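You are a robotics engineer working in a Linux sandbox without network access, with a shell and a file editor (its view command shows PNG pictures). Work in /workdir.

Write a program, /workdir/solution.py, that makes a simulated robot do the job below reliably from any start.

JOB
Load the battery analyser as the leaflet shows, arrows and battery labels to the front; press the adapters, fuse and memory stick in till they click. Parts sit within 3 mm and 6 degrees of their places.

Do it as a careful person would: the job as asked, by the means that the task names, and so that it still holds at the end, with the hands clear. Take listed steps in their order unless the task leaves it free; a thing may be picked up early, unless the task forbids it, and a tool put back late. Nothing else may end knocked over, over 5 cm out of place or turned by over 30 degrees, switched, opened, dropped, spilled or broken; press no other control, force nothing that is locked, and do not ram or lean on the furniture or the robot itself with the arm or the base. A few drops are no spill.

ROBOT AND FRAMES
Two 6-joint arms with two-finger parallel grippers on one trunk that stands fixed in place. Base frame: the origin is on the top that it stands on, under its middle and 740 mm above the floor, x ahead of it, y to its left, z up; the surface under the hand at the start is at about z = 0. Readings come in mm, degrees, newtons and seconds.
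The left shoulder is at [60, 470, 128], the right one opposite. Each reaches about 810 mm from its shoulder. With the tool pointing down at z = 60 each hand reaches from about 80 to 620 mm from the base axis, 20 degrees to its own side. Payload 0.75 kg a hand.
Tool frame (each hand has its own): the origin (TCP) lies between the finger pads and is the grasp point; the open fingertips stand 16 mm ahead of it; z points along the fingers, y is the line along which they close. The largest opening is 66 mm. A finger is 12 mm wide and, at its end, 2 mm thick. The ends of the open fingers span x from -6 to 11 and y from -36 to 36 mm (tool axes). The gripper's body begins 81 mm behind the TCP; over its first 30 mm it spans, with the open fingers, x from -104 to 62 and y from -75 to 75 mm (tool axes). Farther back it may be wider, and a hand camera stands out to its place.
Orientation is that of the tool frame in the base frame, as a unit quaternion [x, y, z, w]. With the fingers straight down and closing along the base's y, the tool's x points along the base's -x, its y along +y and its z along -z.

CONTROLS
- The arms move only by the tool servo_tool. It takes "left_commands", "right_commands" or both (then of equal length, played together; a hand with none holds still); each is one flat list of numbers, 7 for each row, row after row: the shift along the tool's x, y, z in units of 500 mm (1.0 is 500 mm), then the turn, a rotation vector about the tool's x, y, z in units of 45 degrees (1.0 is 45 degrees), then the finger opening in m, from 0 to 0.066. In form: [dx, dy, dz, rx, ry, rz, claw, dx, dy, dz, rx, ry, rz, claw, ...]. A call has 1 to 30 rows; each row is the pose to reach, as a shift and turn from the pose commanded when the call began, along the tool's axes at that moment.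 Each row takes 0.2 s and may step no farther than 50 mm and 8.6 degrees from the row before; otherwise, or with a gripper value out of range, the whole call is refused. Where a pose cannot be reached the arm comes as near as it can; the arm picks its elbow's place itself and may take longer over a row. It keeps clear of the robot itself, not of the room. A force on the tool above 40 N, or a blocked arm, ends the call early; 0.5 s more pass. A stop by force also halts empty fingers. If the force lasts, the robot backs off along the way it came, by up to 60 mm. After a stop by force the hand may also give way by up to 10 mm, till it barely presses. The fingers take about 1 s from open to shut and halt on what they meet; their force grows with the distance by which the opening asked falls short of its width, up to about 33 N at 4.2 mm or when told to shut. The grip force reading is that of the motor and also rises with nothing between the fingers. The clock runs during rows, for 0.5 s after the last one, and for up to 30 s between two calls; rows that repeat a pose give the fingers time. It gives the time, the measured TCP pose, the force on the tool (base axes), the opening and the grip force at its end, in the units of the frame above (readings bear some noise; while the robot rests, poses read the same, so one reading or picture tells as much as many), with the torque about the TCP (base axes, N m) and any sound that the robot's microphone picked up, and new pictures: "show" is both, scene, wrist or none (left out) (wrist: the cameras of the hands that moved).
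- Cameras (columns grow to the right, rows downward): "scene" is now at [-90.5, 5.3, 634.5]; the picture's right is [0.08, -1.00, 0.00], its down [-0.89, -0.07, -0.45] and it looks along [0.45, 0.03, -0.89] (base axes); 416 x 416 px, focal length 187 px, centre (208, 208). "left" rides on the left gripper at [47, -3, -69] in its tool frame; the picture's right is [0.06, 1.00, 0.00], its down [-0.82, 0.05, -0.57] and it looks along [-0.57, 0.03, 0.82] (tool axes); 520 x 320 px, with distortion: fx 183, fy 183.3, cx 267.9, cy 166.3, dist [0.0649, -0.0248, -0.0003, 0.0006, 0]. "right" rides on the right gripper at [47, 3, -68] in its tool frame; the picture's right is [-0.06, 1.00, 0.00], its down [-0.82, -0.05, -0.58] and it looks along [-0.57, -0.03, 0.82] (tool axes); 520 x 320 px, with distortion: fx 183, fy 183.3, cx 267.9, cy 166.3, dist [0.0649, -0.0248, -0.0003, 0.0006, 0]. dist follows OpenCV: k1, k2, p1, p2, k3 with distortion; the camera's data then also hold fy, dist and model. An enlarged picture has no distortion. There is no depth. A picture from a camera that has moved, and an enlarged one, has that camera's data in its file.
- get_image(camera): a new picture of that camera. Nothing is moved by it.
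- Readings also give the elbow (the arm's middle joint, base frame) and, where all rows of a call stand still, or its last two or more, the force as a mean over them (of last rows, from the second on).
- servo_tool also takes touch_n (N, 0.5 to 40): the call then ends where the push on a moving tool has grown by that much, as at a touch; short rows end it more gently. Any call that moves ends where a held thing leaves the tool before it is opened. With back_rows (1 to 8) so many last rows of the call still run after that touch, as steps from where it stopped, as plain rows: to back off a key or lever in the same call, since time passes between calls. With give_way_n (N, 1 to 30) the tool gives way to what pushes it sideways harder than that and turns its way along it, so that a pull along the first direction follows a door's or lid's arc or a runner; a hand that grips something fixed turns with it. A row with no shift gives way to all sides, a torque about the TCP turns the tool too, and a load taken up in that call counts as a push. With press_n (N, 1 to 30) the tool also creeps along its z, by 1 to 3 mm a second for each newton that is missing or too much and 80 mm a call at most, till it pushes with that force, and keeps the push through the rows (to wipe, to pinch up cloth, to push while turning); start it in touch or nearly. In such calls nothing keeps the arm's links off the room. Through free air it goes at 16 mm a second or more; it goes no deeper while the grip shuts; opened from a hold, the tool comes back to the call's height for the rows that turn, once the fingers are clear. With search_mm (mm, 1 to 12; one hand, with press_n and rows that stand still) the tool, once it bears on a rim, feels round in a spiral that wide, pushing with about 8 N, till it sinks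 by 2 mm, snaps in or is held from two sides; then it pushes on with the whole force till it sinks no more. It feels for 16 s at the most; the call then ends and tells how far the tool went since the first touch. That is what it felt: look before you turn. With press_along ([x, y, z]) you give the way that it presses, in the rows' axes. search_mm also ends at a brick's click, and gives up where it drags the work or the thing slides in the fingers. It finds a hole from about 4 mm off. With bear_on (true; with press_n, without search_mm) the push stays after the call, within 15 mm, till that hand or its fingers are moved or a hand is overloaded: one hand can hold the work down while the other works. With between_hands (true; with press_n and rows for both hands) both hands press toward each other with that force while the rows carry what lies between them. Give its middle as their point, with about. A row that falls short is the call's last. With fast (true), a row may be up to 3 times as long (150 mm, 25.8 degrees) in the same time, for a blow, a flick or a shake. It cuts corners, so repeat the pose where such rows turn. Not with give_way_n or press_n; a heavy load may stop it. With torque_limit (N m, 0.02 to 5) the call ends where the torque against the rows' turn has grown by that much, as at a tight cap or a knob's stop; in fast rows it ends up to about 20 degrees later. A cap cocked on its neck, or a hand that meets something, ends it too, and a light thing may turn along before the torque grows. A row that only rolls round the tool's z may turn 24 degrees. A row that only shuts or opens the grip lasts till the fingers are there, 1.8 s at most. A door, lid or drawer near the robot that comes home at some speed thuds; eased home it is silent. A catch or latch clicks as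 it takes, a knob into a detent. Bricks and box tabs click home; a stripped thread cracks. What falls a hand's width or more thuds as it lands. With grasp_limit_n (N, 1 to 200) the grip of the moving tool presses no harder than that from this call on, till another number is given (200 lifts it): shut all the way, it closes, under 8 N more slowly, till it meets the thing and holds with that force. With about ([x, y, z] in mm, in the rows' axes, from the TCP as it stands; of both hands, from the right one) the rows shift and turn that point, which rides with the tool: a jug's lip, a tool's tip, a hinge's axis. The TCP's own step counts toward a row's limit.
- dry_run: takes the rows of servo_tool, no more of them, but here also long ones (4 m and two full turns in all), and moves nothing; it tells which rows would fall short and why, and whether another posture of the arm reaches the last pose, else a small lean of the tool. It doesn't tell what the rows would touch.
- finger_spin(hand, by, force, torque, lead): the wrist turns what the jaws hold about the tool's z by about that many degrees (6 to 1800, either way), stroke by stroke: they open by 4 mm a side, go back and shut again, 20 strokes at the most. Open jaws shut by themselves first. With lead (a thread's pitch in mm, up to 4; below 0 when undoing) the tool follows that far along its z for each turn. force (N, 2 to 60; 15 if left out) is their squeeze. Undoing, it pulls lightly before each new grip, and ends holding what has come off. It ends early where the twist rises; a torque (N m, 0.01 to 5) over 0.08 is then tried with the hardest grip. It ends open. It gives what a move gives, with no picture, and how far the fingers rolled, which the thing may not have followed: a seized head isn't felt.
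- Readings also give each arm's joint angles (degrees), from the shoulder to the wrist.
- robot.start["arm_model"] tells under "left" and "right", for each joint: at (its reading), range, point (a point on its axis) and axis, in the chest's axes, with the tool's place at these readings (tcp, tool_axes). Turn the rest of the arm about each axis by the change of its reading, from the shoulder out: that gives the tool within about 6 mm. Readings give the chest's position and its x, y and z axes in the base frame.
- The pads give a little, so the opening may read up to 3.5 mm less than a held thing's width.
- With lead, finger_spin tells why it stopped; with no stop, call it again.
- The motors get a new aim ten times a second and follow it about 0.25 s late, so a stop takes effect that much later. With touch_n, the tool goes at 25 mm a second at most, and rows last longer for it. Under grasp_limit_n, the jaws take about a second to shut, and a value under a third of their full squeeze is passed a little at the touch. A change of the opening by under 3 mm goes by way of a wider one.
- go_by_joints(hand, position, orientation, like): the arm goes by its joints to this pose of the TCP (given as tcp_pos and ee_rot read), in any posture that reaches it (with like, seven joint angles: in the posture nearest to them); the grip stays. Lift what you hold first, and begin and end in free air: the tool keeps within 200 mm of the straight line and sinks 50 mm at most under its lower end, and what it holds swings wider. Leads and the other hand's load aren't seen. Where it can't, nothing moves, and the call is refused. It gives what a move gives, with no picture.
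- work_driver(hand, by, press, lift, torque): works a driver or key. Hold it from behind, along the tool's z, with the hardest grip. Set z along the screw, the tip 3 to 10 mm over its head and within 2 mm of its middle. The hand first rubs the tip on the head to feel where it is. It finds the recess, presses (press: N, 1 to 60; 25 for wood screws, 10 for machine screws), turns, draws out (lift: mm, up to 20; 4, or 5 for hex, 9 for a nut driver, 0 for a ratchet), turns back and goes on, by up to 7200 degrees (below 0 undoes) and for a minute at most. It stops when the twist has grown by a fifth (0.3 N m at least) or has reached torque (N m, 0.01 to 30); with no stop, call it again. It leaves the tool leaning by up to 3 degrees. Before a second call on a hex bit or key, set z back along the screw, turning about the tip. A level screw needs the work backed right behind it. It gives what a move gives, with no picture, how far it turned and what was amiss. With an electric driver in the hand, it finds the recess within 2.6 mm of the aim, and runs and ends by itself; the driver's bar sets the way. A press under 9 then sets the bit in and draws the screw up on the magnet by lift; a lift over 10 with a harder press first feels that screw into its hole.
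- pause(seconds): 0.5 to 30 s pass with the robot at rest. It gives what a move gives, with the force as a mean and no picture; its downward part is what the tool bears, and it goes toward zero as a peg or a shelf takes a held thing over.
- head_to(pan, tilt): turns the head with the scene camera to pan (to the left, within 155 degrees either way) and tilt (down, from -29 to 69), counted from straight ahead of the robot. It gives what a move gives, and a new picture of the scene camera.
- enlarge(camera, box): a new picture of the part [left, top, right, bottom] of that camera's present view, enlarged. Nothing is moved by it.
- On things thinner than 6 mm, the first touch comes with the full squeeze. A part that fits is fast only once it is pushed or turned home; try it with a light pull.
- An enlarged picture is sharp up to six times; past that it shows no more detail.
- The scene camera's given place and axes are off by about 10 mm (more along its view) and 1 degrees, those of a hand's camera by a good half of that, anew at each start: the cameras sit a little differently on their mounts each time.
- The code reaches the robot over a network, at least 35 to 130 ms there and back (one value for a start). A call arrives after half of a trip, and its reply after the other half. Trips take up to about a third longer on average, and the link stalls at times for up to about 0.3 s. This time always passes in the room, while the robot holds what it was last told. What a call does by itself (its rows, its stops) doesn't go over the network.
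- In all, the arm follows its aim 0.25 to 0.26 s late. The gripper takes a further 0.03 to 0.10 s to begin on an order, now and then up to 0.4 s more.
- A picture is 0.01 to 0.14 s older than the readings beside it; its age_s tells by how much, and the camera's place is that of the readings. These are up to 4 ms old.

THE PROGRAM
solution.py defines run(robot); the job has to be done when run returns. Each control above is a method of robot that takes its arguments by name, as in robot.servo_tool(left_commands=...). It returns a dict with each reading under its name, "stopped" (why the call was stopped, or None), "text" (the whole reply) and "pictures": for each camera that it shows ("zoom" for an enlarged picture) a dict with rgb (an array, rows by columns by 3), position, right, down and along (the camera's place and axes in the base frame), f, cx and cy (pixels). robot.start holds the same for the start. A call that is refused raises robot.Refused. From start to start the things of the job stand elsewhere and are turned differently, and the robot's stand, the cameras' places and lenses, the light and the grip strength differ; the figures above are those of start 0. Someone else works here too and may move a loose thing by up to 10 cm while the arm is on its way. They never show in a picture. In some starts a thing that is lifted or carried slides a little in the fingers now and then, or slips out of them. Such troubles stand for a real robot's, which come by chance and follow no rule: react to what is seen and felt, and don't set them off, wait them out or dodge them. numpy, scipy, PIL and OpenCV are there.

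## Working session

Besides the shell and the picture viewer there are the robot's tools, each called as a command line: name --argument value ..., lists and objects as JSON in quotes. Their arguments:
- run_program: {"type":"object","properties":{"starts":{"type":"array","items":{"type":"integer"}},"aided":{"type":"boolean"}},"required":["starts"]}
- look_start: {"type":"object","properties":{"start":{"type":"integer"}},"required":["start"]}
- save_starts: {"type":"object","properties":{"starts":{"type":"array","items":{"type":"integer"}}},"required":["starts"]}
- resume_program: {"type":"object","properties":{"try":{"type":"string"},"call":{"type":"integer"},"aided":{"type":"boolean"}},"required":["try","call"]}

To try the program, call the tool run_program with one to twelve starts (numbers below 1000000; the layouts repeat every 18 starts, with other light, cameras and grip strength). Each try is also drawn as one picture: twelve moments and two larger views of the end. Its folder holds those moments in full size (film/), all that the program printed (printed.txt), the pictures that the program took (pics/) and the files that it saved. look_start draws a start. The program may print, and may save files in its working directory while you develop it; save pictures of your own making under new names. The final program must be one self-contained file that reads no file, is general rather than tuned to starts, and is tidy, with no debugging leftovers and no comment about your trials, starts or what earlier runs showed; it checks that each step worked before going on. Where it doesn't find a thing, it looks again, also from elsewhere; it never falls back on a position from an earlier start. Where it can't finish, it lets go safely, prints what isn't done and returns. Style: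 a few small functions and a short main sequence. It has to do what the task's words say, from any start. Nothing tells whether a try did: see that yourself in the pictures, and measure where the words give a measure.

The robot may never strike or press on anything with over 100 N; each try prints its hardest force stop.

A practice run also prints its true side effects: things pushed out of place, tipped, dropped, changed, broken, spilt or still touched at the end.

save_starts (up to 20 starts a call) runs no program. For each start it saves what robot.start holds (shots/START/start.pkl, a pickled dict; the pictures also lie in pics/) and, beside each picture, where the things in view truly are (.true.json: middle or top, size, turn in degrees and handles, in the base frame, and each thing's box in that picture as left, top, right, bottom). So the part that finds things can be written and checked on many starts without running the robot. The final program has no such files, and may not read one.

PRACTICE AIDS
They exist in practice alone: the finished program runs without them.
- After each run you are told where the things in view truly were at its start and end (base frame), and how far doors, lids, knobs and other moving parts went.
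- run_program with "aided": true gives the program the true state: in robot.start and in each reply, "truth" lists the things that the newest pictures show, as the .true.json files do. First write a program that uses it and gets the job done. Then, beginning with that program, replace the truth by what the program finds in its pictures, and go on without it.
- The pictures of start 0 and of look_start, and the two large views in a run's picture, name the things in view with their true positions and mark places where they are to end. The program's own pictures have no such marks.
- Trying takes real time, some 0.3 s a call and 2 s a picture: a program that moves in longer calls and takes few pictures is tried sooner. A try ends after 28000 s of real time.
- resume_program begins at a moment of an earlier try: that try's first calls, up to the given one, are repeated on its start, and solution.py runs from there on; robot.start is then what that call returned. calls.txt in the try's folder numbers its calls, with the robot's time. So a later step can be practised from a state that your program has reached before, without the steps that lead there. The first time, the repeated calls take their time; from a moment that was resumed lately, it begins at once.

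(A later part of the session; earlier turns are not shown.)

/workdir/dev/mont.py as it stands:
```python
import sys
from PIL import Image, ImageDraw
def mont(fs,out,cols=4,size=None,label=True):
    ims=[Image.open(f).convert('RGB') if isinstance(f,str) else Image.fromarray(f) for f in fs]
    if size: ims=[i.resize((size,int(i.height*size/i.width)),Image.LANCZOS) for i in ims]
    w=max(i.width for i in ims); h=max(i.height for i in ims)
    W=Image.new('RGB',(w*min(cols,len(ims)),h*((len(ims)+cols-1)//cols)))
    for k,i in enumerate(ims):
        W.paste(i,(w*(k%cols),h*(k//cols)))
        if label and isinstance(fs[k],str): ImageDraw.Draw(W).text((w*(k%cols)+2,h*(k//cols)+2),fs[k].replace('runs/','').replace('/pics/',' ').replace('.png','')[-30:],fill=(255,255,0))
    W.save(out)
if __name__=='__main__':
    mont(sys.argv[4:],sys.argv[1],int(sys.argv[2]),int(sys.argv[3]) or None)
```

```bash
cd /workdir; cat dev/cal1.py; cat solution.py | tail -80; head -60 view/truth.txt
```

```text
import sys,pickle; sys.path.insert(0,'dev')
from vis import *
from mont import mont
np.set_printoptions(precision=2,suppress=True,linewidth=200)
G=dict(top=61,bx=-20,pitch=76,bd=48,bw=66,bz=69,lx=49.5,ly=0,ld=39,lw=107,ld2=32,lw2=99,lz=61.5,fx=50,fy=-86.5,fd=13,fw=30,fz=69,ux=50,uy=-137.5,ud=13,uw=22,uz=71,
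   hz=24,hd=15,hx=9,sz=21,sd=14,sw=22,gz=18,gd=13,gw=30,r=1.5,rb=1.5,rh=1.5,board=8,cz=61.3,cx=-9,cl=9,cp=5,cw=2.2)
G.update({'top': 59.5, 'bx': -22, 'pitch': 75, 'bd': 48.0, 'bw': 66.0, 'bz': 69.3, 'lx': 46.1, 'ld': 39.02, 'lw': 105.66, 'ld2': 31.78, 'lw2': 98.12, 'lz': 59.6, 'fx': 48, 'fy': -85, 'fd': 14, 'fw': 30, 'fz': 69.5, 'ux': 48, 'uy': -135, 'ud': 14, 'uw': 22, 'uz': 71.5, 'hz': 24, 'hd': 18, 'hx': 10, 'sz': 20, 'sd': 16, 'sw': 24, 'gz': 18, 'gd': 16, 'gw': 32})
def model(G):
    g=type('G',(),G); B=[block(0,0,8,150,330,g.top,None,3), block(0,0,0,240,740,g.board,None)]
    B+=[block(g.bx,g.pitch*(1.5-i),g.top,g.bd,g.bw,g.bz,1,g.rb) for i in range(4)]
    B+=[block(g.lx,g.ly,g.top,g.ld,g.lw,g.lz,1,0),block(g.lx,g.ly,g.lz-.01,g.ld2,g.lw2,g.lz,-1,0)]
    B+=[block(g.fx,g.fy,g.top,g.fd,g.fw,g.fz,1,g.r),block(g.ux,g.uy,g.top,g.ud,g.uw,g.uz,1,g.r)]
    for x,y,w,h in ((0,-235,39,56),(-75,-320,50,66),(0,-320,34,53),(-75,-235,44,61)):
        B+=[block(x,y,g.board,g.hd,w+g.hx,g.hz,1,g.rh),block(x,y,8,6,w,8+h,None)]
    B+=[block(75,-235,g.board,g.sd,g.sw,g.sz,1,g.rh),block(75,-235,20,9,18,60,None),block(75,-320,g.board,g.gd,g.gw,g.gz,1,g.rh)]
    return B
def fingermask(view,pic,side_mask):
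    pass
if __name__=='__main__':
  out=[];ims=[]
  for s in (5,10):
    D=pickle.load(open(f'runs/006_start{s}/data.pkl','rb'))
    A=pose([317,1,0])
    # finger mask from the darkest-everywhere pixels
    M={}
    for side in ('left','right'):
        mx=np.percentile([d['pics'][0]['rgb'].mean(-1) for d in D if d['side']==side and len(d['pics'])==2],85,axis=0)
        M[side]=cv2.dilate((mx<70).astype('uint8'),np.ones((9,9)))==0
    for k,d in enumerate(D[1:]):
        v=View(d['pics'][0]); v.free=M[d['side']]; T0=inv(v.T)@A; B=model(G)
        best=max((fit(v,T,B,[100,100,100,10,10,10]) for T in shift_search(v,T0,B,30)),key=lambda r:r[1],default=(T0,0,0))
        T,q,n=best
        E=A@inv(T)
        if len(d['pics'])==2 and s==5:
            0 and print(s,k,d['side'],round(q,2),n,E[:3,3]-v.T[:3,3],Rotation.from_matrix(E[:3,:3]@v.T[:3,:3].T).as_rotvec(degrees=True))
            ims.append(draw(v,T,B,1))
        out.append((s,d,T,q,M[d['side']]))
  mont(ims[::3],'view/a.png',3)
  pickle.dump(out,open('dev/cal1.pkl','wb'))
    def read(s,r):
        s.r=r
        s.p=np.array(r[s.side+'_tcp_pos'],float); s.R=Rot.from_quat(r[s.side+'_ee_rot']).as_matrix()
        s.f=np.array(r[s.side+'_force']); s.w=r[s.side+'_grip_width']
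        return r
    def rel(s,dp,dR=np.eye(3),claw=None,step=30,hold=0,**kw):
        if claw is not None: s.claw=claw
        d=s.R.T@np.array(dp,float); w=Rot.from_matrix(s.R.T@dR@s.R).as_rotvec(degrees=True)
        n=int(max(1,np.ceil(np.linalg.norm(d)/step),np.ceil(np.linalg.norm(w)/8)))
        rows=[]
        for i in list(range(1,n+1))+[n]*hold: rows+=list(d*i/n/500)+list(w*i/n/45)+[s.claw]
        return s.read(s.robot.servo_tool(**{s.side+'_commands':[float(x) for x in rows]},**kw))
    def go(s,p,R=None,n=1,**kw):
        for i in range(n):
            r=s.rel(np.array(p)-s.p,np.eye(3) if R is None else R@s.R.T,**kw)
        return r
    def st(s): return f"{s.side} t={s.r['time_s']} p={s.p} rot={np.round(Rot.from_matrix(s.R@DOWN.T).as_rotvec(degrees=True),2)} f={s.f} w={s.w} stop={s.r['stopped']}"
def proj(pic,P):
    d=np.array(P,float)-pic['position']
    z=d@pic['along']; x=d@pic['right']/z; y=d@pic['down']/z
    if 'dist' in pic:
        k1,k2,p1,p2,k3=pic['dist']; r2=x*x+y*y; g=1+k1*r2+k2*r2*r2
        x,y=x*g+2*p1*x*y+p2*(r2+2*x*x),y*g+p1*(r2+2*y*y)+2*p2*x*y
    return np.array([pic['cx']+pic['f']*x,pic['cy']+pic.get('fy',pic['f'])*y])
C_TOOL=np.array([[0,0,1],[0,1,0],[-1,0,0.]])
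UP,FORE,HAND=np.hypot(59.6,300),300.,199.7
BEND=np.degrees(np.arctan2(59.6,300))
def shoulder(side): return np.array([60,470 if side=='left' else -470,128.])
def fk(side,q):
    A=rz(q[0]); B=A@ry(q[1]); C=B@ry(q[2]-90); R=C@rx(q[3])@ry(q[4])@rx(q[5])@C_TOOL
    return shoulder(side)+B@[59.6,0,300]+C@[FORE,0,0]+R@[0,0,HAND],R
def ik(side,p,R):
    w=np.array(p)-R[:,2]*HAND-shoulder(side); d=np.linalg.norm(w)
    if d>UP+FORE-1: return None
    q1=np.degrees(np.arctan2(w[1],w[0])); lean=np.degrees(np.arctan2(np.hypot(w[0],w[1]),w[2]))
    a=np.degrees(np.arccos((UP**2+d*d-FORE**2)/(2*UP*d))); e=180-np.degrees(np.arccos((UP**2+FORE**2-d*d)/(2*UP*FORE)))
    q2=lean-a-BEND; q3=e+BEND
    M=(rz(q1)@ry(q2+q3-90)).T@R@C_TOOL.T
    return np.array([q1,q2,q3,*Rot.from_matrix(M).as_euler('XYX',degrees=True)])
def joints(side,r):
    q=np.delete(np.array(r[side+'_joint angles'],float),2)
    return q*([-1,1,1,-1,1,-1] if side=='left' else 1)
def jgo(A,p,R,**kw):
    q0=ik(A.side,A.p,A.R); q1=ik(A.side,p,R)
    n=int(max(2,np.abs(q1-q0).max()/5,np.linalg.norm(np.array(p)-A.p)/25))
    P=[fk(A.side,q0+(q1-q0)*i/n) for i in range(1,n+1)]
    for k in range(0,n,25):
        p0,R0=(A.p,A.R) if k==0 else P[k-1]; rows=[]
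        for pp,RR in P[k:k+25]: rows+=list(R0.T@(pp-p0)/500)+list(Rot.from_matrix(R0.T@RR).as_rotvec(degrees=True)/45)+[A.claw]
        A.read(A.robot.servo_tool(**{A.side+'_commands':[float(x) for x in rows]},**kw))
def run(robot):
    T={t['name']:t for t in robot.start['truth']}
    L=Arm(robot,'left'); R=Arm(robot,'right'); D=[]
    L.go([330,420,280],DOWN); R.go([330,-420,280],DOWN)
    r=robot.head_to(pan=0,tilt=55)
    pic=r['pictures']['scene']; D.append(dict(side='scene',pics=[pic],truth=T))
    def zoom(P,h=35):
        u,v=proj(pic,P); return robot.enlarge(camera='scene',box=[int(u-h),int(v-h),int(u+h),int(v+h)])['pictures']['zoom']
    D[0]['pics']+=[zoom(T['battery analyser']['centre'],70)]+[zoom(T[n]['centre']) for n in T if 'adapter' in n or 'fuse' in n or 'white' in n]
    def shot(A,tag,box=[170,90,370,210],extra=[]):
        pics=[robot.get_image(camera=A.side)['pictures'][A.side],robot.enlarge(camera=A.side,box=box)['pictures']['zoom']]
        D.append(dict(side=A.side,tag=tag,pics=pics+extra,r={k:v for k,v in A.r.items() if k!='pictures'}))
    for A,sg in ((R,1),(L,-1)):
        for c in (0.066,0.045,0.025,0.008):
            A.rel([0,0,0],claw=c); shot(A,'finger')
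        A.rel([0,0,0],claw=0.066)
    for n in T:
        if 'adapter' in n or 'fuse' in n or 'stick' in n:
            A=L if 'adapter' in n else R
            p=np.array(T[n]['centre'])
            jgo(A,[p[0],p[1],200],DOWN)
            for yaw,dz in ((0,65),(70 if A is R else -70,65)):
                RR=rz(yaw)@DOWN; jgo(A,p+[0,0,dz+(10 if 'stick' in n else 0)]-RR[:,0]*(-10),RR); shot(A,n,[170,0,370,130])
            jgo(A,[p[0],p[1],200],DOWN)
    jgo(L,[330,420,280],DOWN)
    p=np.array([230,-150,230]); v=p-[0,0,-60]-pic['position']; v/=np.linalg.norm(v)
    z=np.array([0,1,0.]); z=z-v*(z@v); z/=np.linalg.norm(z)
    for RR in (np.c_[np.cross(v,z),v,z],np.c_[v,np.cross(z,v),z]):
        jgo(R,[250,-200,280],rx(40)@rz(45)@DOWN); jgo(R,p+[0,80,60],RR); R.go(p+[0,80,60],RR); shot(R,'body',extra=[zoom(R.p-R.R[:,2]*90,50)])
    pickle.dump(D,open('data.pkl','wb'))
analyser board
   0 [317.0, 1.0, 12.0] [740.0, 240.0, 24.0] -90.0 0 [0.0, 24.0] {}
   1 [267.0, 51.0, 12.0] [740.0, 240.0, 24.0] -90.0 0 [0.0, 24.0] {}
   2 [367.0, 51.0, 12.0] [740.0, 240.0, 24.0] -90.0 0 [0.0, 24.0] {}
   3 [317.0, 1.0, 12.0] [740.0, 240.0, 24.0] -90.0 0 [0.0, 24.0] {}
   4 [217.0, 1.0, 12.0] [740.0, 240.0, 24.0] -90.0 0 [0.0, 24.0] {}
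   5 [317.0, 1.0, 12.0] [740.0, 240.0, 24.0] -90.0 0 [0.0, 24.0] {}
   6 [317.0, 51.0, 12.0] [740.0, 240.0, 24.0] -90.0 0 [0.0, 24.0] {}
   7 [317.0, 1.0, 12.0] [740.0, 240.0, 24.0] -90.0 0 [0.0, 24.0] {}
   8 [317.0, 51.0, 12.0] [740.0, 240.0, 24.0] -90.0 0 [0.0, 24.0] {}
   9 [317.0, 1.0, 12.0] [740.0, 240.0, 24.0] -90.0 0 [0.0, 24.0] {}
   10 [317.0, 1.0, 12.0] [740.0, 240.0, 24.0] -90.0 0 [0.0, 24.0] {}
   11 [267.0, 51.0, 12.0] [740.0, 240.0, 24.0] -90.0 0 [0.0, 24.0] {}
   12 [317.0, 1.0, 12.0] [740.0, 240.0, 24.0] -90.0 0 [0.0, 24.0] {}
   13 [367.0, 51.0, 12.0] [740.0, 240.0, 24.0] -90.0 0 [0.0, 24.0] {}
   14 [367.0, 51.0, 12.0] [740.0, 240.0, 24.0] -90.0 0 [0.0, 24.0] {}
   15 [217.0, 1.0, 12.0] [740.0, 240.0, 24.0] -90.0 0 [0.0, 24.0] {}
   16 [217.0, 1.0, 12.0] [740.0, 240.0, 24.0] -90.0 0 [0.0, 24.0] {}
   17 [217.0, 1.0, 12.0] [740.0, 240.0, 24.0] -90.0 0 [0.0, 24.0] {}
analyser leaflet
   0 [556.0, 27.0, 133.0] [420.0, 193.0, 265.0] -92.0 0 [0.0, 265.0] {}
   1 [522.0, 32.0, 133.0] [420.0, 193.0, 265.0] -92.0 0 [0.0, 265.0] {}
   2 [612.0, 33.0, 133.0] [420.0, 193.0, 265.0] -89.0 0 [0.0, 265.0] {}
   3 [560.0, -2.0, 133.0] [420.0, 193.0, 265.0] -88.0 0 [0.0, 265.0] {}
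   4 [469.0, -33.0, 133.0] [420.0, 193.0, 265.0] -88.0 0 [0.0, 265.0] {}
   5 [573.0, 25.0, 133.0] [420.0, 193.0, 265.0] -91.0 0 [0.0, 265.0] {}
   6 [568.0, 34.0, 133.0] [420.0, 193.0, 265.0] -87.0 0 [0.0, 265.0] {}
   7 [569.0, 1.0, 133.0] [420.0, 193.0, 265.0] -89.0 0 [0.0, 265.0] {}
   8 [557.0, 51.0, 133.0] [420.0, 193.0, 265.0] -90.0 0 [0.0, 265.0] {}
   9 [571.0, 27.0, 133.0] [420.0, 193.0, 265.0] -91.0 0 [0.0, 265.0] {}
   10 [576.0, -23.0, 133.0] [420.0, 193.0, 265.0] -92.0 0 [0.0, 265.0] {}
   11 [507.0, 35.0, 133.0] [420.0, 193.0, 265.0] -91.0 0 [0.0, 265.0] {}
   12 [578.0, -1.0, 133.0] [420.0, 193.0, 265.0] -91.0 0 [0.0, 265.0] {}
   13 [613.0, 76.0, 133.0] [420.0, 193.0, 265.0] -91.0 0 [0.0, 265.0] {}
   14 [610.0, 45.0, 133.0] [420.0, 193.0, 265.0] -90.0 0 [0.0, 265.0] {}
   15 [476.0, 22.0, 133.0] [420.0, 193.0, 265.0] -92.0 0 [0.0, 265.0] {}
   16 [465.0, 5.0, 133.0] [420.0, 193.0, 265.0] -90.0 0 [0.0, 265.0] {}
   17 [464.0, -27.0, 133.0] [420.0, 193.0, 265.0] -94.0 0 [0.0, 265.0] {}
battery analyser
   0 [317.0, 1.0, 40.0] [330.0, 150.0, 63.0] -90.0 0 [8.0, 71.0] {}
   1 [267.0, 51.0, 40.0] [330.0, 150.0, 63.0] -90.0 0 [8.0, 71.0] {}
   2 [367.0, 51.0, 40.0] [330.0, 150.0, 63.0] -90.0 0 [8.0, 71.0] {}
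   3 [317.0, 1.0, 40.0] [330.0, 150.0, 63.0] -90.0 0 [8.0, 71.0] {}
   4 [217.0, 1.0, 40.0] [330.0, 150.0, 63.0] -90.0 0 [8.0, 71.0] {}
   5 [317.0, 1.0, 40.0] [330.0, 150.0, 63.0] -90.0 0 [8.0, 71.0] {}
   6 [317.0, 51.0, 40.0] [330.0, 150.0, 63.0] -90.0 0 [8.0, 71.0] {}
   7 [317.0, 1.0, 40.0] [330.0, 150.0, 63.0] -90.0 0 [8.0, 71.0] {}
   8 [317.0, 51.0, 40.0] [330.0, 150.0, 63.0] -90.0 0 [8.0, 71.0] {}
   9 [317.0, 1.0, 40.0] [330.0, 150.0, 63.0] -90.0 0 [8.0, 71.0] {}
   10 [317.0, 1.0, 40.0] [330.0, 150.0, 63.0] -90.0 0 [8.0, 71.0] {}
   11 [267.0, 51.0, 40.0] [330.0, 150.0, 63.0] -90.0 0 [8.0, 71.0] {}
   12 [317.0, 1.0, 40.0] [330.0, 150.0, 63.0] -90.0 0 [8.0, 71.0] {}
   13 [367.0, 51.0, 40.0] [330.0, 150.0, 63.0] -90.0 0 [8.0, 71.0] {}
   14 [367.0, 51.0, 40.0] [330.0, 150.0, 63.0] -90.0 0 [8.0, 71.0] {}
   15 [217.0, 1.0, 40.0] [330.0, 150.0, 63.0] -90.0 0 [8.0, 71.0] {}
   16 [217.0, 1.0, 40.0] [330.0, 150.0, 63.0] -90.0 0 [8.0, 71.0] {}
   17 [217.0, 1.0, 40.0] [330.0, 150.0, 63.0] -90.0 0 [8.0, 71.0] {}
black battery
   0 [242.0, -319.0, 41.0] [50.0, 6.0, 66.0] -90.0 0 [8.0, 74.0] {}
   1 [192.0, -269.0, 41.0] [50.0, 6.0, 66.0] -90.0 0 [8.0, 74.0] {}
```

View /workdir/start0/pics/000_scene.png

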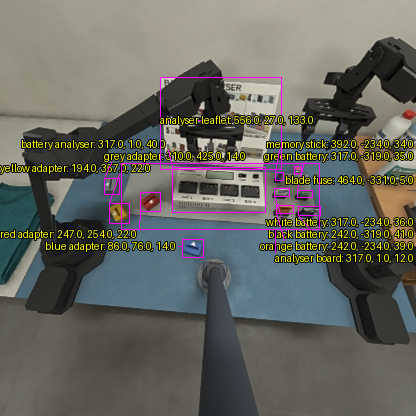

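```bash
cd /workdir; cat > /tmp/a.py <<'E'
import sys,pickle; sys.path.insert(0,'dev')
from mont import mont
D=pickle.load(open('runs/007_start10/data.pkl','rb'))
print([ (d['side'],d.get('tag'),len(d['pics'])) for d in D])
ims=[d['pics'][0]['rgb'] for d in D[1:] if d['tag'] not in('finger','body')]
mont(ims,'view/a.png',3)
mont([p['rgb'] for p in D[0]['pics']],'view/b.png',4)
E
python3 /tmp/a.py; grep -A18 -E "adapter|fuse" view/truth.txt | cut -c1-110
```

```text
[('scene', None, 8), ('right', 'finger', 2), ('right', 'finger', 2), ('right', 'finger', 2), ('right', 'finger', 2), ('left', 'finger', 2), ('left', 'finger', 2), ('left', 'finger', 2), ('left', 'finger', 2), ('left', 'blue adapter', 2), ('left', 'blue adapter', 2), ('left', 'red adapter', 2), ('left', 'red adapter', 2), ('left', 'yellow adapter', 2), ('left', 'yellow adapter', 2), ('left', 'grey adapter', 2), ('left', 'grey adapter', 2), ('right', 'memory stick', 2), ('right', 'memory stick', 2), ('right', 'blade fuse', 2), ('right', 'blade fuse', 2), ('right', 'body', 3), ('right', 'body', 3)]
blade fuse
   0 [464.0, -331.0, 5.0] [29.0, 9.0, 28.0] -92.0 90 [0.0, 9.0] {}
   1 [423.0, -340.0, 14.0] [29.0, 9.0, 28.0] -161.0 0 [0.0, 28.0] {}
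   2 [160.0, -18.0, 14.0] [29.0, 9.0, 28.0] 135.0 0 [0.0, 28.0] {}
   3 [141.0, -181.0, 14.0] [29.0, 9.0, 28.0] -141.0 0 [0.0, 28.0] {}
   4 [80.0, -256.0, 5.0] [29.0, 9.0, 28.0] 79.0 90 [0.0, 9.0] {}
   5 [282.0, -445.0, 14.0] [29.0, 9.0, 28.0] 124.0 0 [0.0, 28.0] {}
   6 [267.0, -365.0, 14.0] [29.0, 9.0, 28.0] 123.0 0 [0.0, 28.0] {}
   7 [487.0, -310.0, 14.0] [29.0, 9.0, 28.0] -99.0 0 [0.0, 28.0] {}
   8 [425.0, -204.0, 22.0] [29.0, 9.0, 28.0] 167.0 0 [8.0, 36.0] {}
   9 [264.0, -386.0, 14.0] [29.0, 9.0, 28.0] 130.0 0 [0.0, 28.0] {}
   10 [284.0, -392.0, 14.0] [29.0, 9.0, 28.0] 144.0 0 [0.0, 28.0] {}
   11 [312.0, -377.0, 14.0] [29.0, 9.0, 28.0] -59.0 0 [0.0, 28.0] {}
   12 [143.0, -63.0, 14.0] [29.0, 9.0, 28.0] -150.0 0 [0.0, 28.0] {}
   13 [484.0, -16.0, 22.0] [29.0, 9.0, 28.0] -54.0 0 [8.0, 36.0] {}
   14 [508.0, -228.0, 5.0] [29.0, 9.0, 28.0] -108.0 90 [0.0, 9.0] {}
   15 [331.0, -315.0, 22.0] [29.0, 9.0, 28.0] -64.0 0 [8.0, 36.0] {}
   16 [-30.0, -181.0, 14.0] [29.0, 9.0, 28.0] -84.0 0 [0.0, 28.0] {}
   17 [370.0, -306.0, 15.0] [29.0, 9.0, 28.0] -174.0 90 [0.0, 29.0] {}
blue adapter
   0 [86.0, 76.0, 14.0] [58.0, 40.0, 28.0] 77.0 0 [0.0, 28.0] {}
   1 [288.0, 361.0, 22.0] [58.0, 40.0, 28.0] 33.0 0 [8.0, 36.0] {}
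   2 [196.0, 458.0, 14.0] [58.0, 40.0, 28.0] 136.0 0 [0.0, 28.0] {}
   3 [329.0, 328.0, 22.0] [58.0, 40.0, 28.0] -109.0 0 [8.0, 36.0] {}
   4 [351.0, 323.0, 20.0] [58.0, 40.0, 28.0] -66.0 12 [0.0, 39.0] {}
   5 [377.0, 391.0, 19.0] [58.0, 40.0, 28.0] 132.0 9 [0.0, 38.0] {}
   6 [357.0, 281.0, 22.0] [58.0, 40.0, 28.0] -90.0 0 [8.0, 36.0] {}
   7 [178.0, 203.0, 19.0] [58.0, 40.0, 28.0] 156.0 9 [0.0, 38.0] {}
   8 [181.0, 203.0, 19.0] [58.0, 40.0, 28.0] -85.0 13 [0.0, 37.0] {}
   9 [336.0, 339.0, 22.0] [58.0, 40.0, 28.0] -11.0 0 [8.0, 36.0] {}
   10 [355.0, 245.0, 22.0] [58.0, 40.0, 28.0] 165.0 0 [8.0, 36.0] {}
   11 [142.0, 208.0, 21.0] [58.0, 40.0, 28.0] -36.0 13 [0.0, 43.0] {}
   12 [426.0, 366.0, 22.0] [58.0, 40.0, 28.0] -17.0 0 [8.0, 36.0] {}
   13 [239.0, 210.0, 20.0] [58.0, 40.0, 28.0] 2.0 14 [0.0, 41.0] {}
   14 [276.0, 448.0, 18.0] [58.0, 40.0, 28.0] 17.0 13 [0.0, 36.0] {}
   15 [113.0, 321.0, 22.0] [58.0, 40.0, 28.0] 5.0 0 [8.0, 36.0] {}
   16 [102.0, 211.0, 22.0] [58.0, 40.0, 28.0] -171.0 0 [8.0, 36.0] {}
   17 [290.0, 211.0, 22.0] [58.0, 40.0, 28.0] 103.0 0 [8.0, 36.0] {}
--
grey adapter
   0 [310.0, 425.0, 14.0] [58.0, 40.0, 28.0] -169.0 0 [0.0, 28.0] {}
   1 [392.0, 393.0, 21.0] [58.0, 40.0, 28.0] 34.0 13 [0.0, 43.0] {}
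   2 [220.0, 218.0, 18.0] [58.0, 40.0, 28.0] -147.0 8 [0.0, 37.0] {}
   3 [428.0, 336.0, 22.0] [58.0, 40.0, 28.0] 161.0 0 [8.0, 36.0] {}
   4 [88.0, 162.0, 20.0] [58.0, 40.0, 28.0] 65.0 13 [0.0, 41.0] {}
   5 [289.0, 412.0, 14.0] [58.0, 40.0, 28.0] 45.0 0 [0.0, 28.0] {}
   6 [273.0, 472.0, 14.0] [58.0, 40.0, 28.0] -134.0 0 [0.0, 28.0] {}
   7 [296.0, 283.0, 22.0] [58.0, 40.0, 28.0] 76.0 0 [8.0, 36.0] {}
   8 [389.0, 415.0, 22.0] [58.0, 40.0, 28.0] -136.0 0 [8.0, 36.0] {}
   9 [421.0, 327.0, 22.0] [58.0, 40.0, 28.0] -71.0 0 [8.0, 36.0] {}
   10 [167.0, 241.0, 18.0] [58.0, 40.0, 28.0] 151.0 7 [0.0, 37.0] {}
   11 [210.0, 379.0, 22.0] [58.0, 40.0, 28.0] 151.0 0 [8.0, 36.0] {}
   12 [372.0, 248.0, 22.0] [58.0, 40.0, 28.0] 72.0 0 [8.0, 36.0] {}
   13 [454.0, 313.0, 22.0] [58.0, 40.0, 28.0] -152.0 0 [8.0, 36.0] {}
   14 [465.0, 266.0, 22.0] [58.0, 40.0, 28.0] 100.0 0 [8.0, 36.0] {}
   15 [81.0, 173.0, 19.0] [58.0, 40.0, 28.0] 171.0 10 [0.0, 39.0] {}
   16 [350.0, 303.0, 20.0] [58.0, 40.0, 28.0] 29.0 11 [0.0, 40.0] {}
   17 [325.0, 381.0, 20.0] [58.0, 40.0, 28.0] -148.0 12 [0.0, 41.0] {}
--
red adapter
   0 [247.0, 254.0, 22.0] [58.0, 40.0, 28.0] -40.0 0 [8.0, 36.0] {}
   1 [18.0, 270.0, 14.0] [58.0, 40.0, 28.0] -68.0 0 [0.0, 28.0] {}
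   2 [362.0, 340.0, 22.0] [58.0, 40.0, 28.0] 120.0 0 [8.0, 36.0] {}
   3 [130.0, 275.0, 14.0] [58.0, 40.0, 28.0] 153.0 0 [0.0, 28.0] {}
   4 [207.0, 387.0, 19.0] [58.0, 40.0, 28.0] -8.0 13 [0.0, 38.0] {}
   5 [208.0, 130.0, 22.0] [58.0, 40.0, 28.0] -93.0 0 [8.0, 36.0] {}
   6 [122.0, 194.0, 14.0] [58.0, 40.0, 28.0] -117.0 0 [0.0, 28.0] {}
   7 [425.0, 381.0, 20.0] [58.0, 40.0, 28.0] -118.0 11 [0.0, 41.0] {}
   8 [313.0, 295.0, 22.0] [58.0, 40.0, 28.0] -104.0 0 [8.0, 36.0] {}
   9 [383.0, 427.0, 14.0] [58.0, 40.0, 28.0] 146.0 0 [0.0, 28.0] {}
   10 [432.0, 324.0, 22.0] [58.0, 40.0, 28.0] -29.0 0 [8.0, 36.0] {}
   11 [379.0, 413.0, 22.0] [58.0, 40.0, 28.0] 7.0 0 [8.0, 36.0] {}
   12 [227.0, 334.0, 22.0] [58.0, 40.0, 28.0] 141.0 0 [8.0, 36.0] {}
   13 [228.0, 359.0, 19.0] [58.0, 40.0, 28.0] -64.0 10 [0.0, 38.0] {}
   14 [430.0, 385.0, 22.0] [58.0, 40.0, 28.0] -37.0 0 [8.0, 36.0] {}
   15 [221.0, 424.0, 14.0] [58.0, 40.0, 28.0] 126.0 0 [0.0, 28.0] {}
   16 [227.0, 416.0, 14.0] [58.0, 40.0, 28.0] -119.0 0 [0.0, 28.0] {}
   17 [194.0, 293.0, 22.0] [58.0, 40.0, 28.0] 71.0 0 [8.0, 36.0] {}
--
yellow adapter
   0 [194.0, 357.0, 22.0] [58.0, 40.0, 28.0] -142.0 14 [0.0, 44.0] {}
   1 [240.0, 476.0, 14.0] [58.0, 40.0, 28.0] 154.0 0 [0.0, 28.0] {}
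   2 [422.0, 490.0, 14.0] [58.0, 40.0, 28.0] -173.0 0 [0.0, 28.0] {}
   3 [112.0, 159.0, 14.0] [58.0, 40.0, 28.0] 98.0 0 [0.0, 28.0] {}
   4 [151.0, 264.0, 22.0] [58.0, 40.0, 28.0] -46.0 0 [8.0, 36.0] {}
   5 [262.0, 325.0, 22.0] [58.0, 40.0, 28.0] -139.0 0 [8.0, 36.0] {}
   6 [436.0, 369.0, 22.0] [58.0, 40.0, 28.0] 119.0 0 [8.0, 36.0] {}
   7 [172.0, 335.0, 19.0] [58.0, 40.0, 28.0] -27.0 8 [0.0, 37.0] {}
   8 [170.0, 278.0, 18.0] [58.0, 40.0, 28.0] 158.0 8 [0.0, 37.0] {}
   9 [222.0, 233.0, 22.0] [58.0, 40.0, 28.0] 99.0 0 [8.0, 36.0] {}
   10 [345.0, 369.0, 22.0] [58.0, 40.0, 28.0] -121.0 0 [8.0, 36.0] {}
   11 [392.0, 337.0, 21.0] [58.0, 40.0, 28.0] -140.0 13 [0.0, 43.0] {}
   12 [109.0, 197.0, 14.0] [58.0, 40.0, 28.0] 43.0 0 [0.0, 28.0] {}
   13 [362.0, 276.0, 22.0] [58.0, 40.0, 28.0] -66.0 0 [8.0, 36.0] {}
   14 [93.0, 115.0, 14.0] [58.0, 40.0, 28.0] -116.0 0 [0.0, 28.0] {}
   15 [358.0, 320.0, 18.0] [58.0, 40.0, 28.0] -78.0 11 [0.0, 37.0] {}
   16 [219.0, 258.0, 22.0] [58.0, 40.0, 28.0] -99.0 0 [8.0, 36.0] {}
   17 [70.0, 153.0, 18.0] [58.0, 40.0, 28.0] 155.0 8 [0.0, 37.0] {}
```

View /workdir/view/a.png

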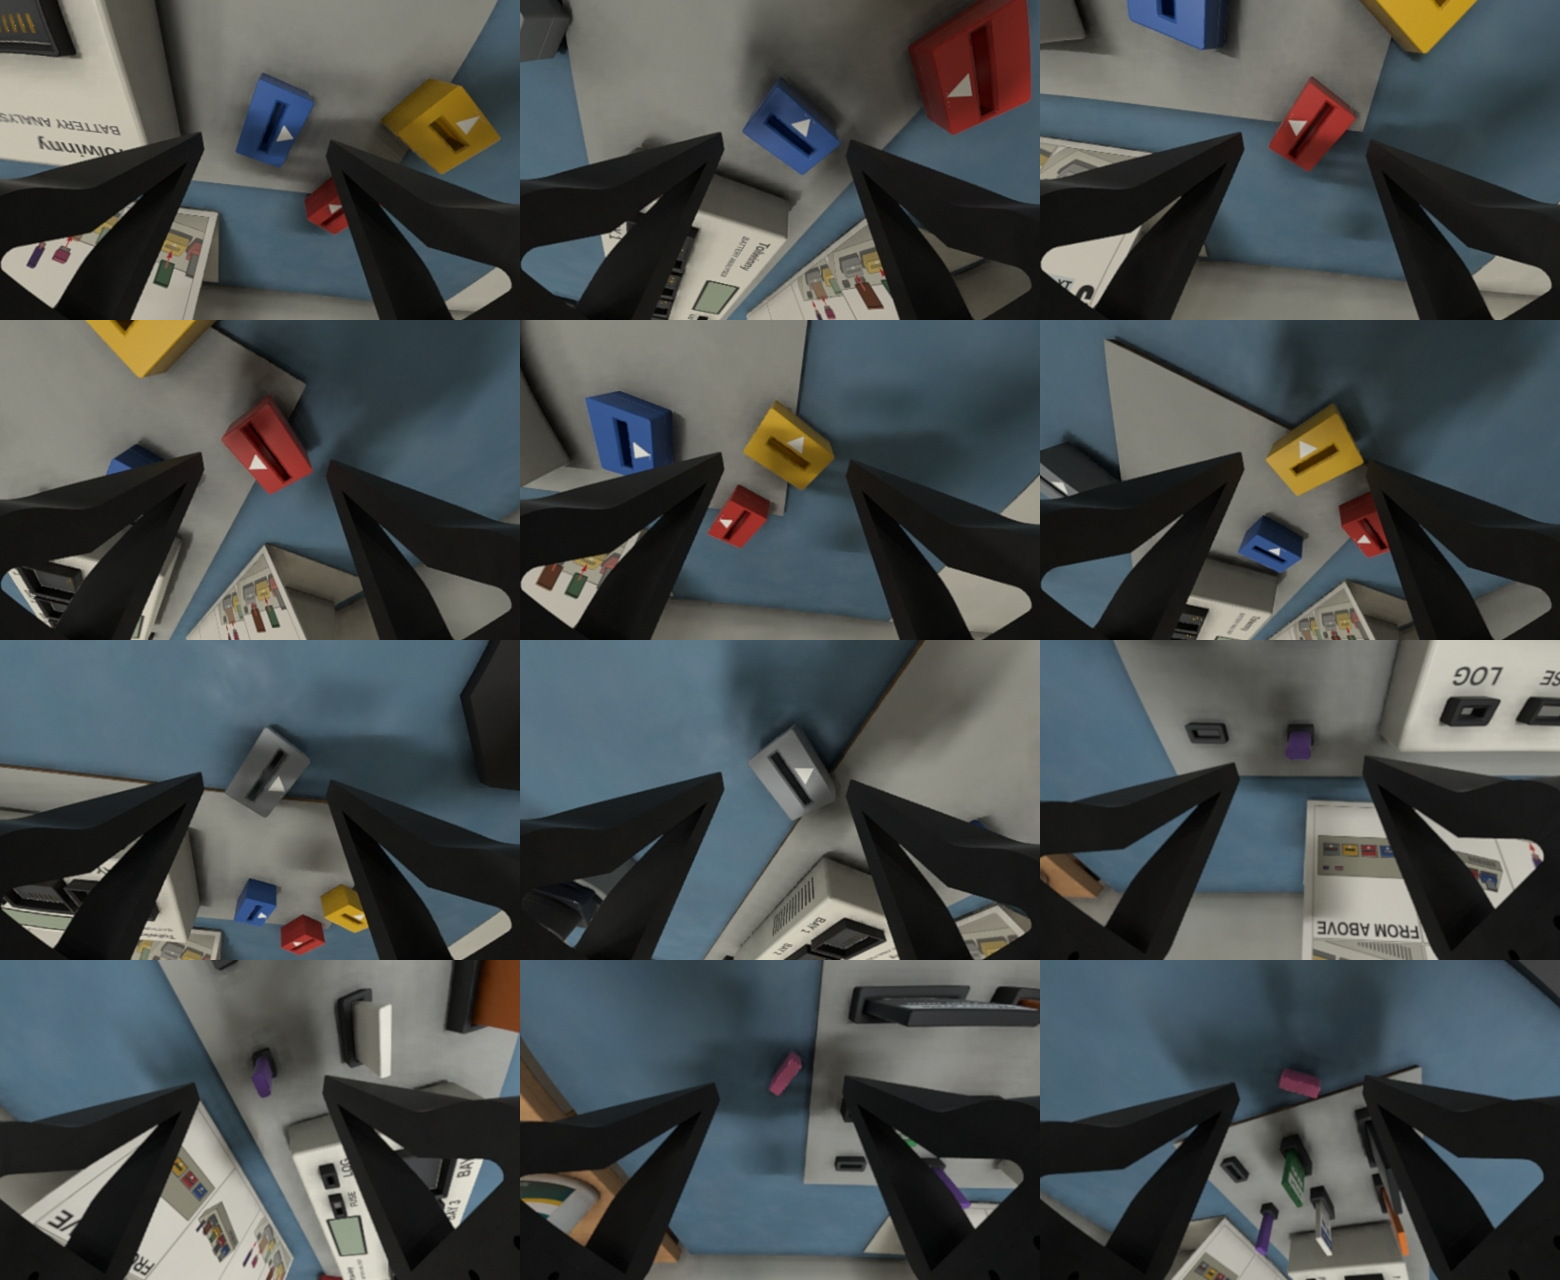

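View /workdir/view/b.png

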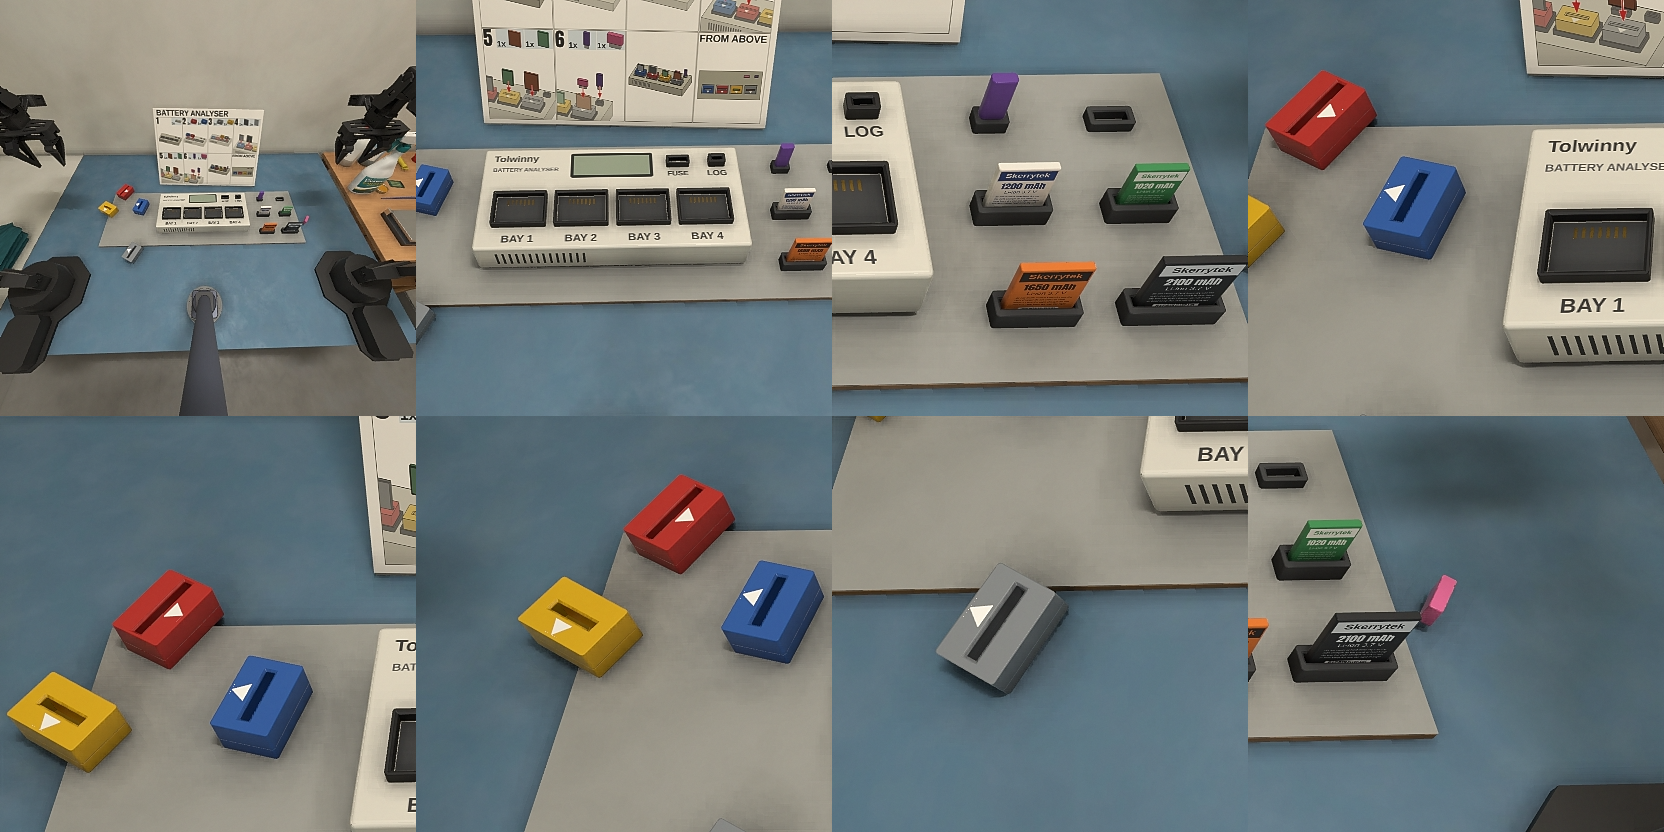

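```bash
cd /workdir; cat > /tmp/a.py <<'E'
import sys,pickle,numpy as np; sys.path.insert(0,'dev')
from mont import mont
D=pickle.load(open('runs/007_start10/data.pkl','rb'))
g=lambda a:(255*(a/255.)**0.6).astype('uint8')
F=[d for d in D[1:] if d['tag']=='finger']
ims=[g(d['pics'][1]['rgb']) for d in (F[0],F[2],F[3])]+[g(d['pics'][0]['rgb']) for d in (F[0],F[2],F[3])]
mont(ims,'view/a.png',3)
print([d['r']['right_grip_width'] for d in F])
print({k:v for k,v in F[0]['pics'][1].items() if k!='rgb'})
print(F[0]['r']['text'])
E
python3 /tmp/a.py; ls runs/005_start3/pics | wc -l; ls runs/004_start0/pics
```

```text
[66.1, 45.0, 24.9, 7.9, 66.1, 66.1, 66.1, 66.1]
{'position': array([ 284.7, -417.4,  346.6]), 'right': array([0.0598, 0.9982, 0.0087]), 'down': array([ 0.8201, -0.054 ,  0.5695]), 'along': array([ 0.569 , -0.0268, -0.8219]), 'f': 483.8, 'cx': 254.9, 'cy': 202.5, 'age_s': 0.097}
time_s: 7.6
left_tcp_pos: [331.3, 420.6, 279.4]
left_ee_rot: [0.001, 1.0, -0.004, -0.002]
left_force: [6.6, -2.0, 1.9]
left_mean force: [6.81, -1.61, 2.25]
left_moment: [0.03, -0.3, 0.04]
left_grip_width: 65.9
left_finger_force: 0.0
left_joint angles: [10.0, -15.0, 0.0, 96.3, 0.5, 99.0, 9.9]
left_elbow: [41.0, 471.6, 435.0]
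right_tcp_pos: [331.2, -420.2, 278.1]
right_ee_rot: [0.0, 1.0, 0.005, -0.003]
right_force: [8.5, 1.3, 4.2]
right_mean force: [8.0, 1.98, 4.11]
right_moment: [-0.13, 0.0, -0.06]
right_grip_width: 66.1
right_finger_force: 0.1
right_joint angles: [10.0, -15.0, 0.0, 96.4, 0.6, 98.9, 10.1]
right_elbow: [40.4, -473.8, 428.9]
right joints allow a turn about the tool's z of: [160.0, -180.0]
chest position: [0.0, 0.2, 128.0]
chest axes: [[1.0, 0.0, 0.0], [0.0, 1.0, 0.0], [0.0, 0.0, 1.0]]
head pan, tilt: [0.1, 55.1]
80
000_left.json
000_left.png
000_right.json
000_right.png
000_scene.json
000_scene.png
004_scene.json
004_scene.png
005_zoom.json
005_zoom.png
006_zoom.json
006_zoom.png
007_zoom.json
007_zoom.png
```

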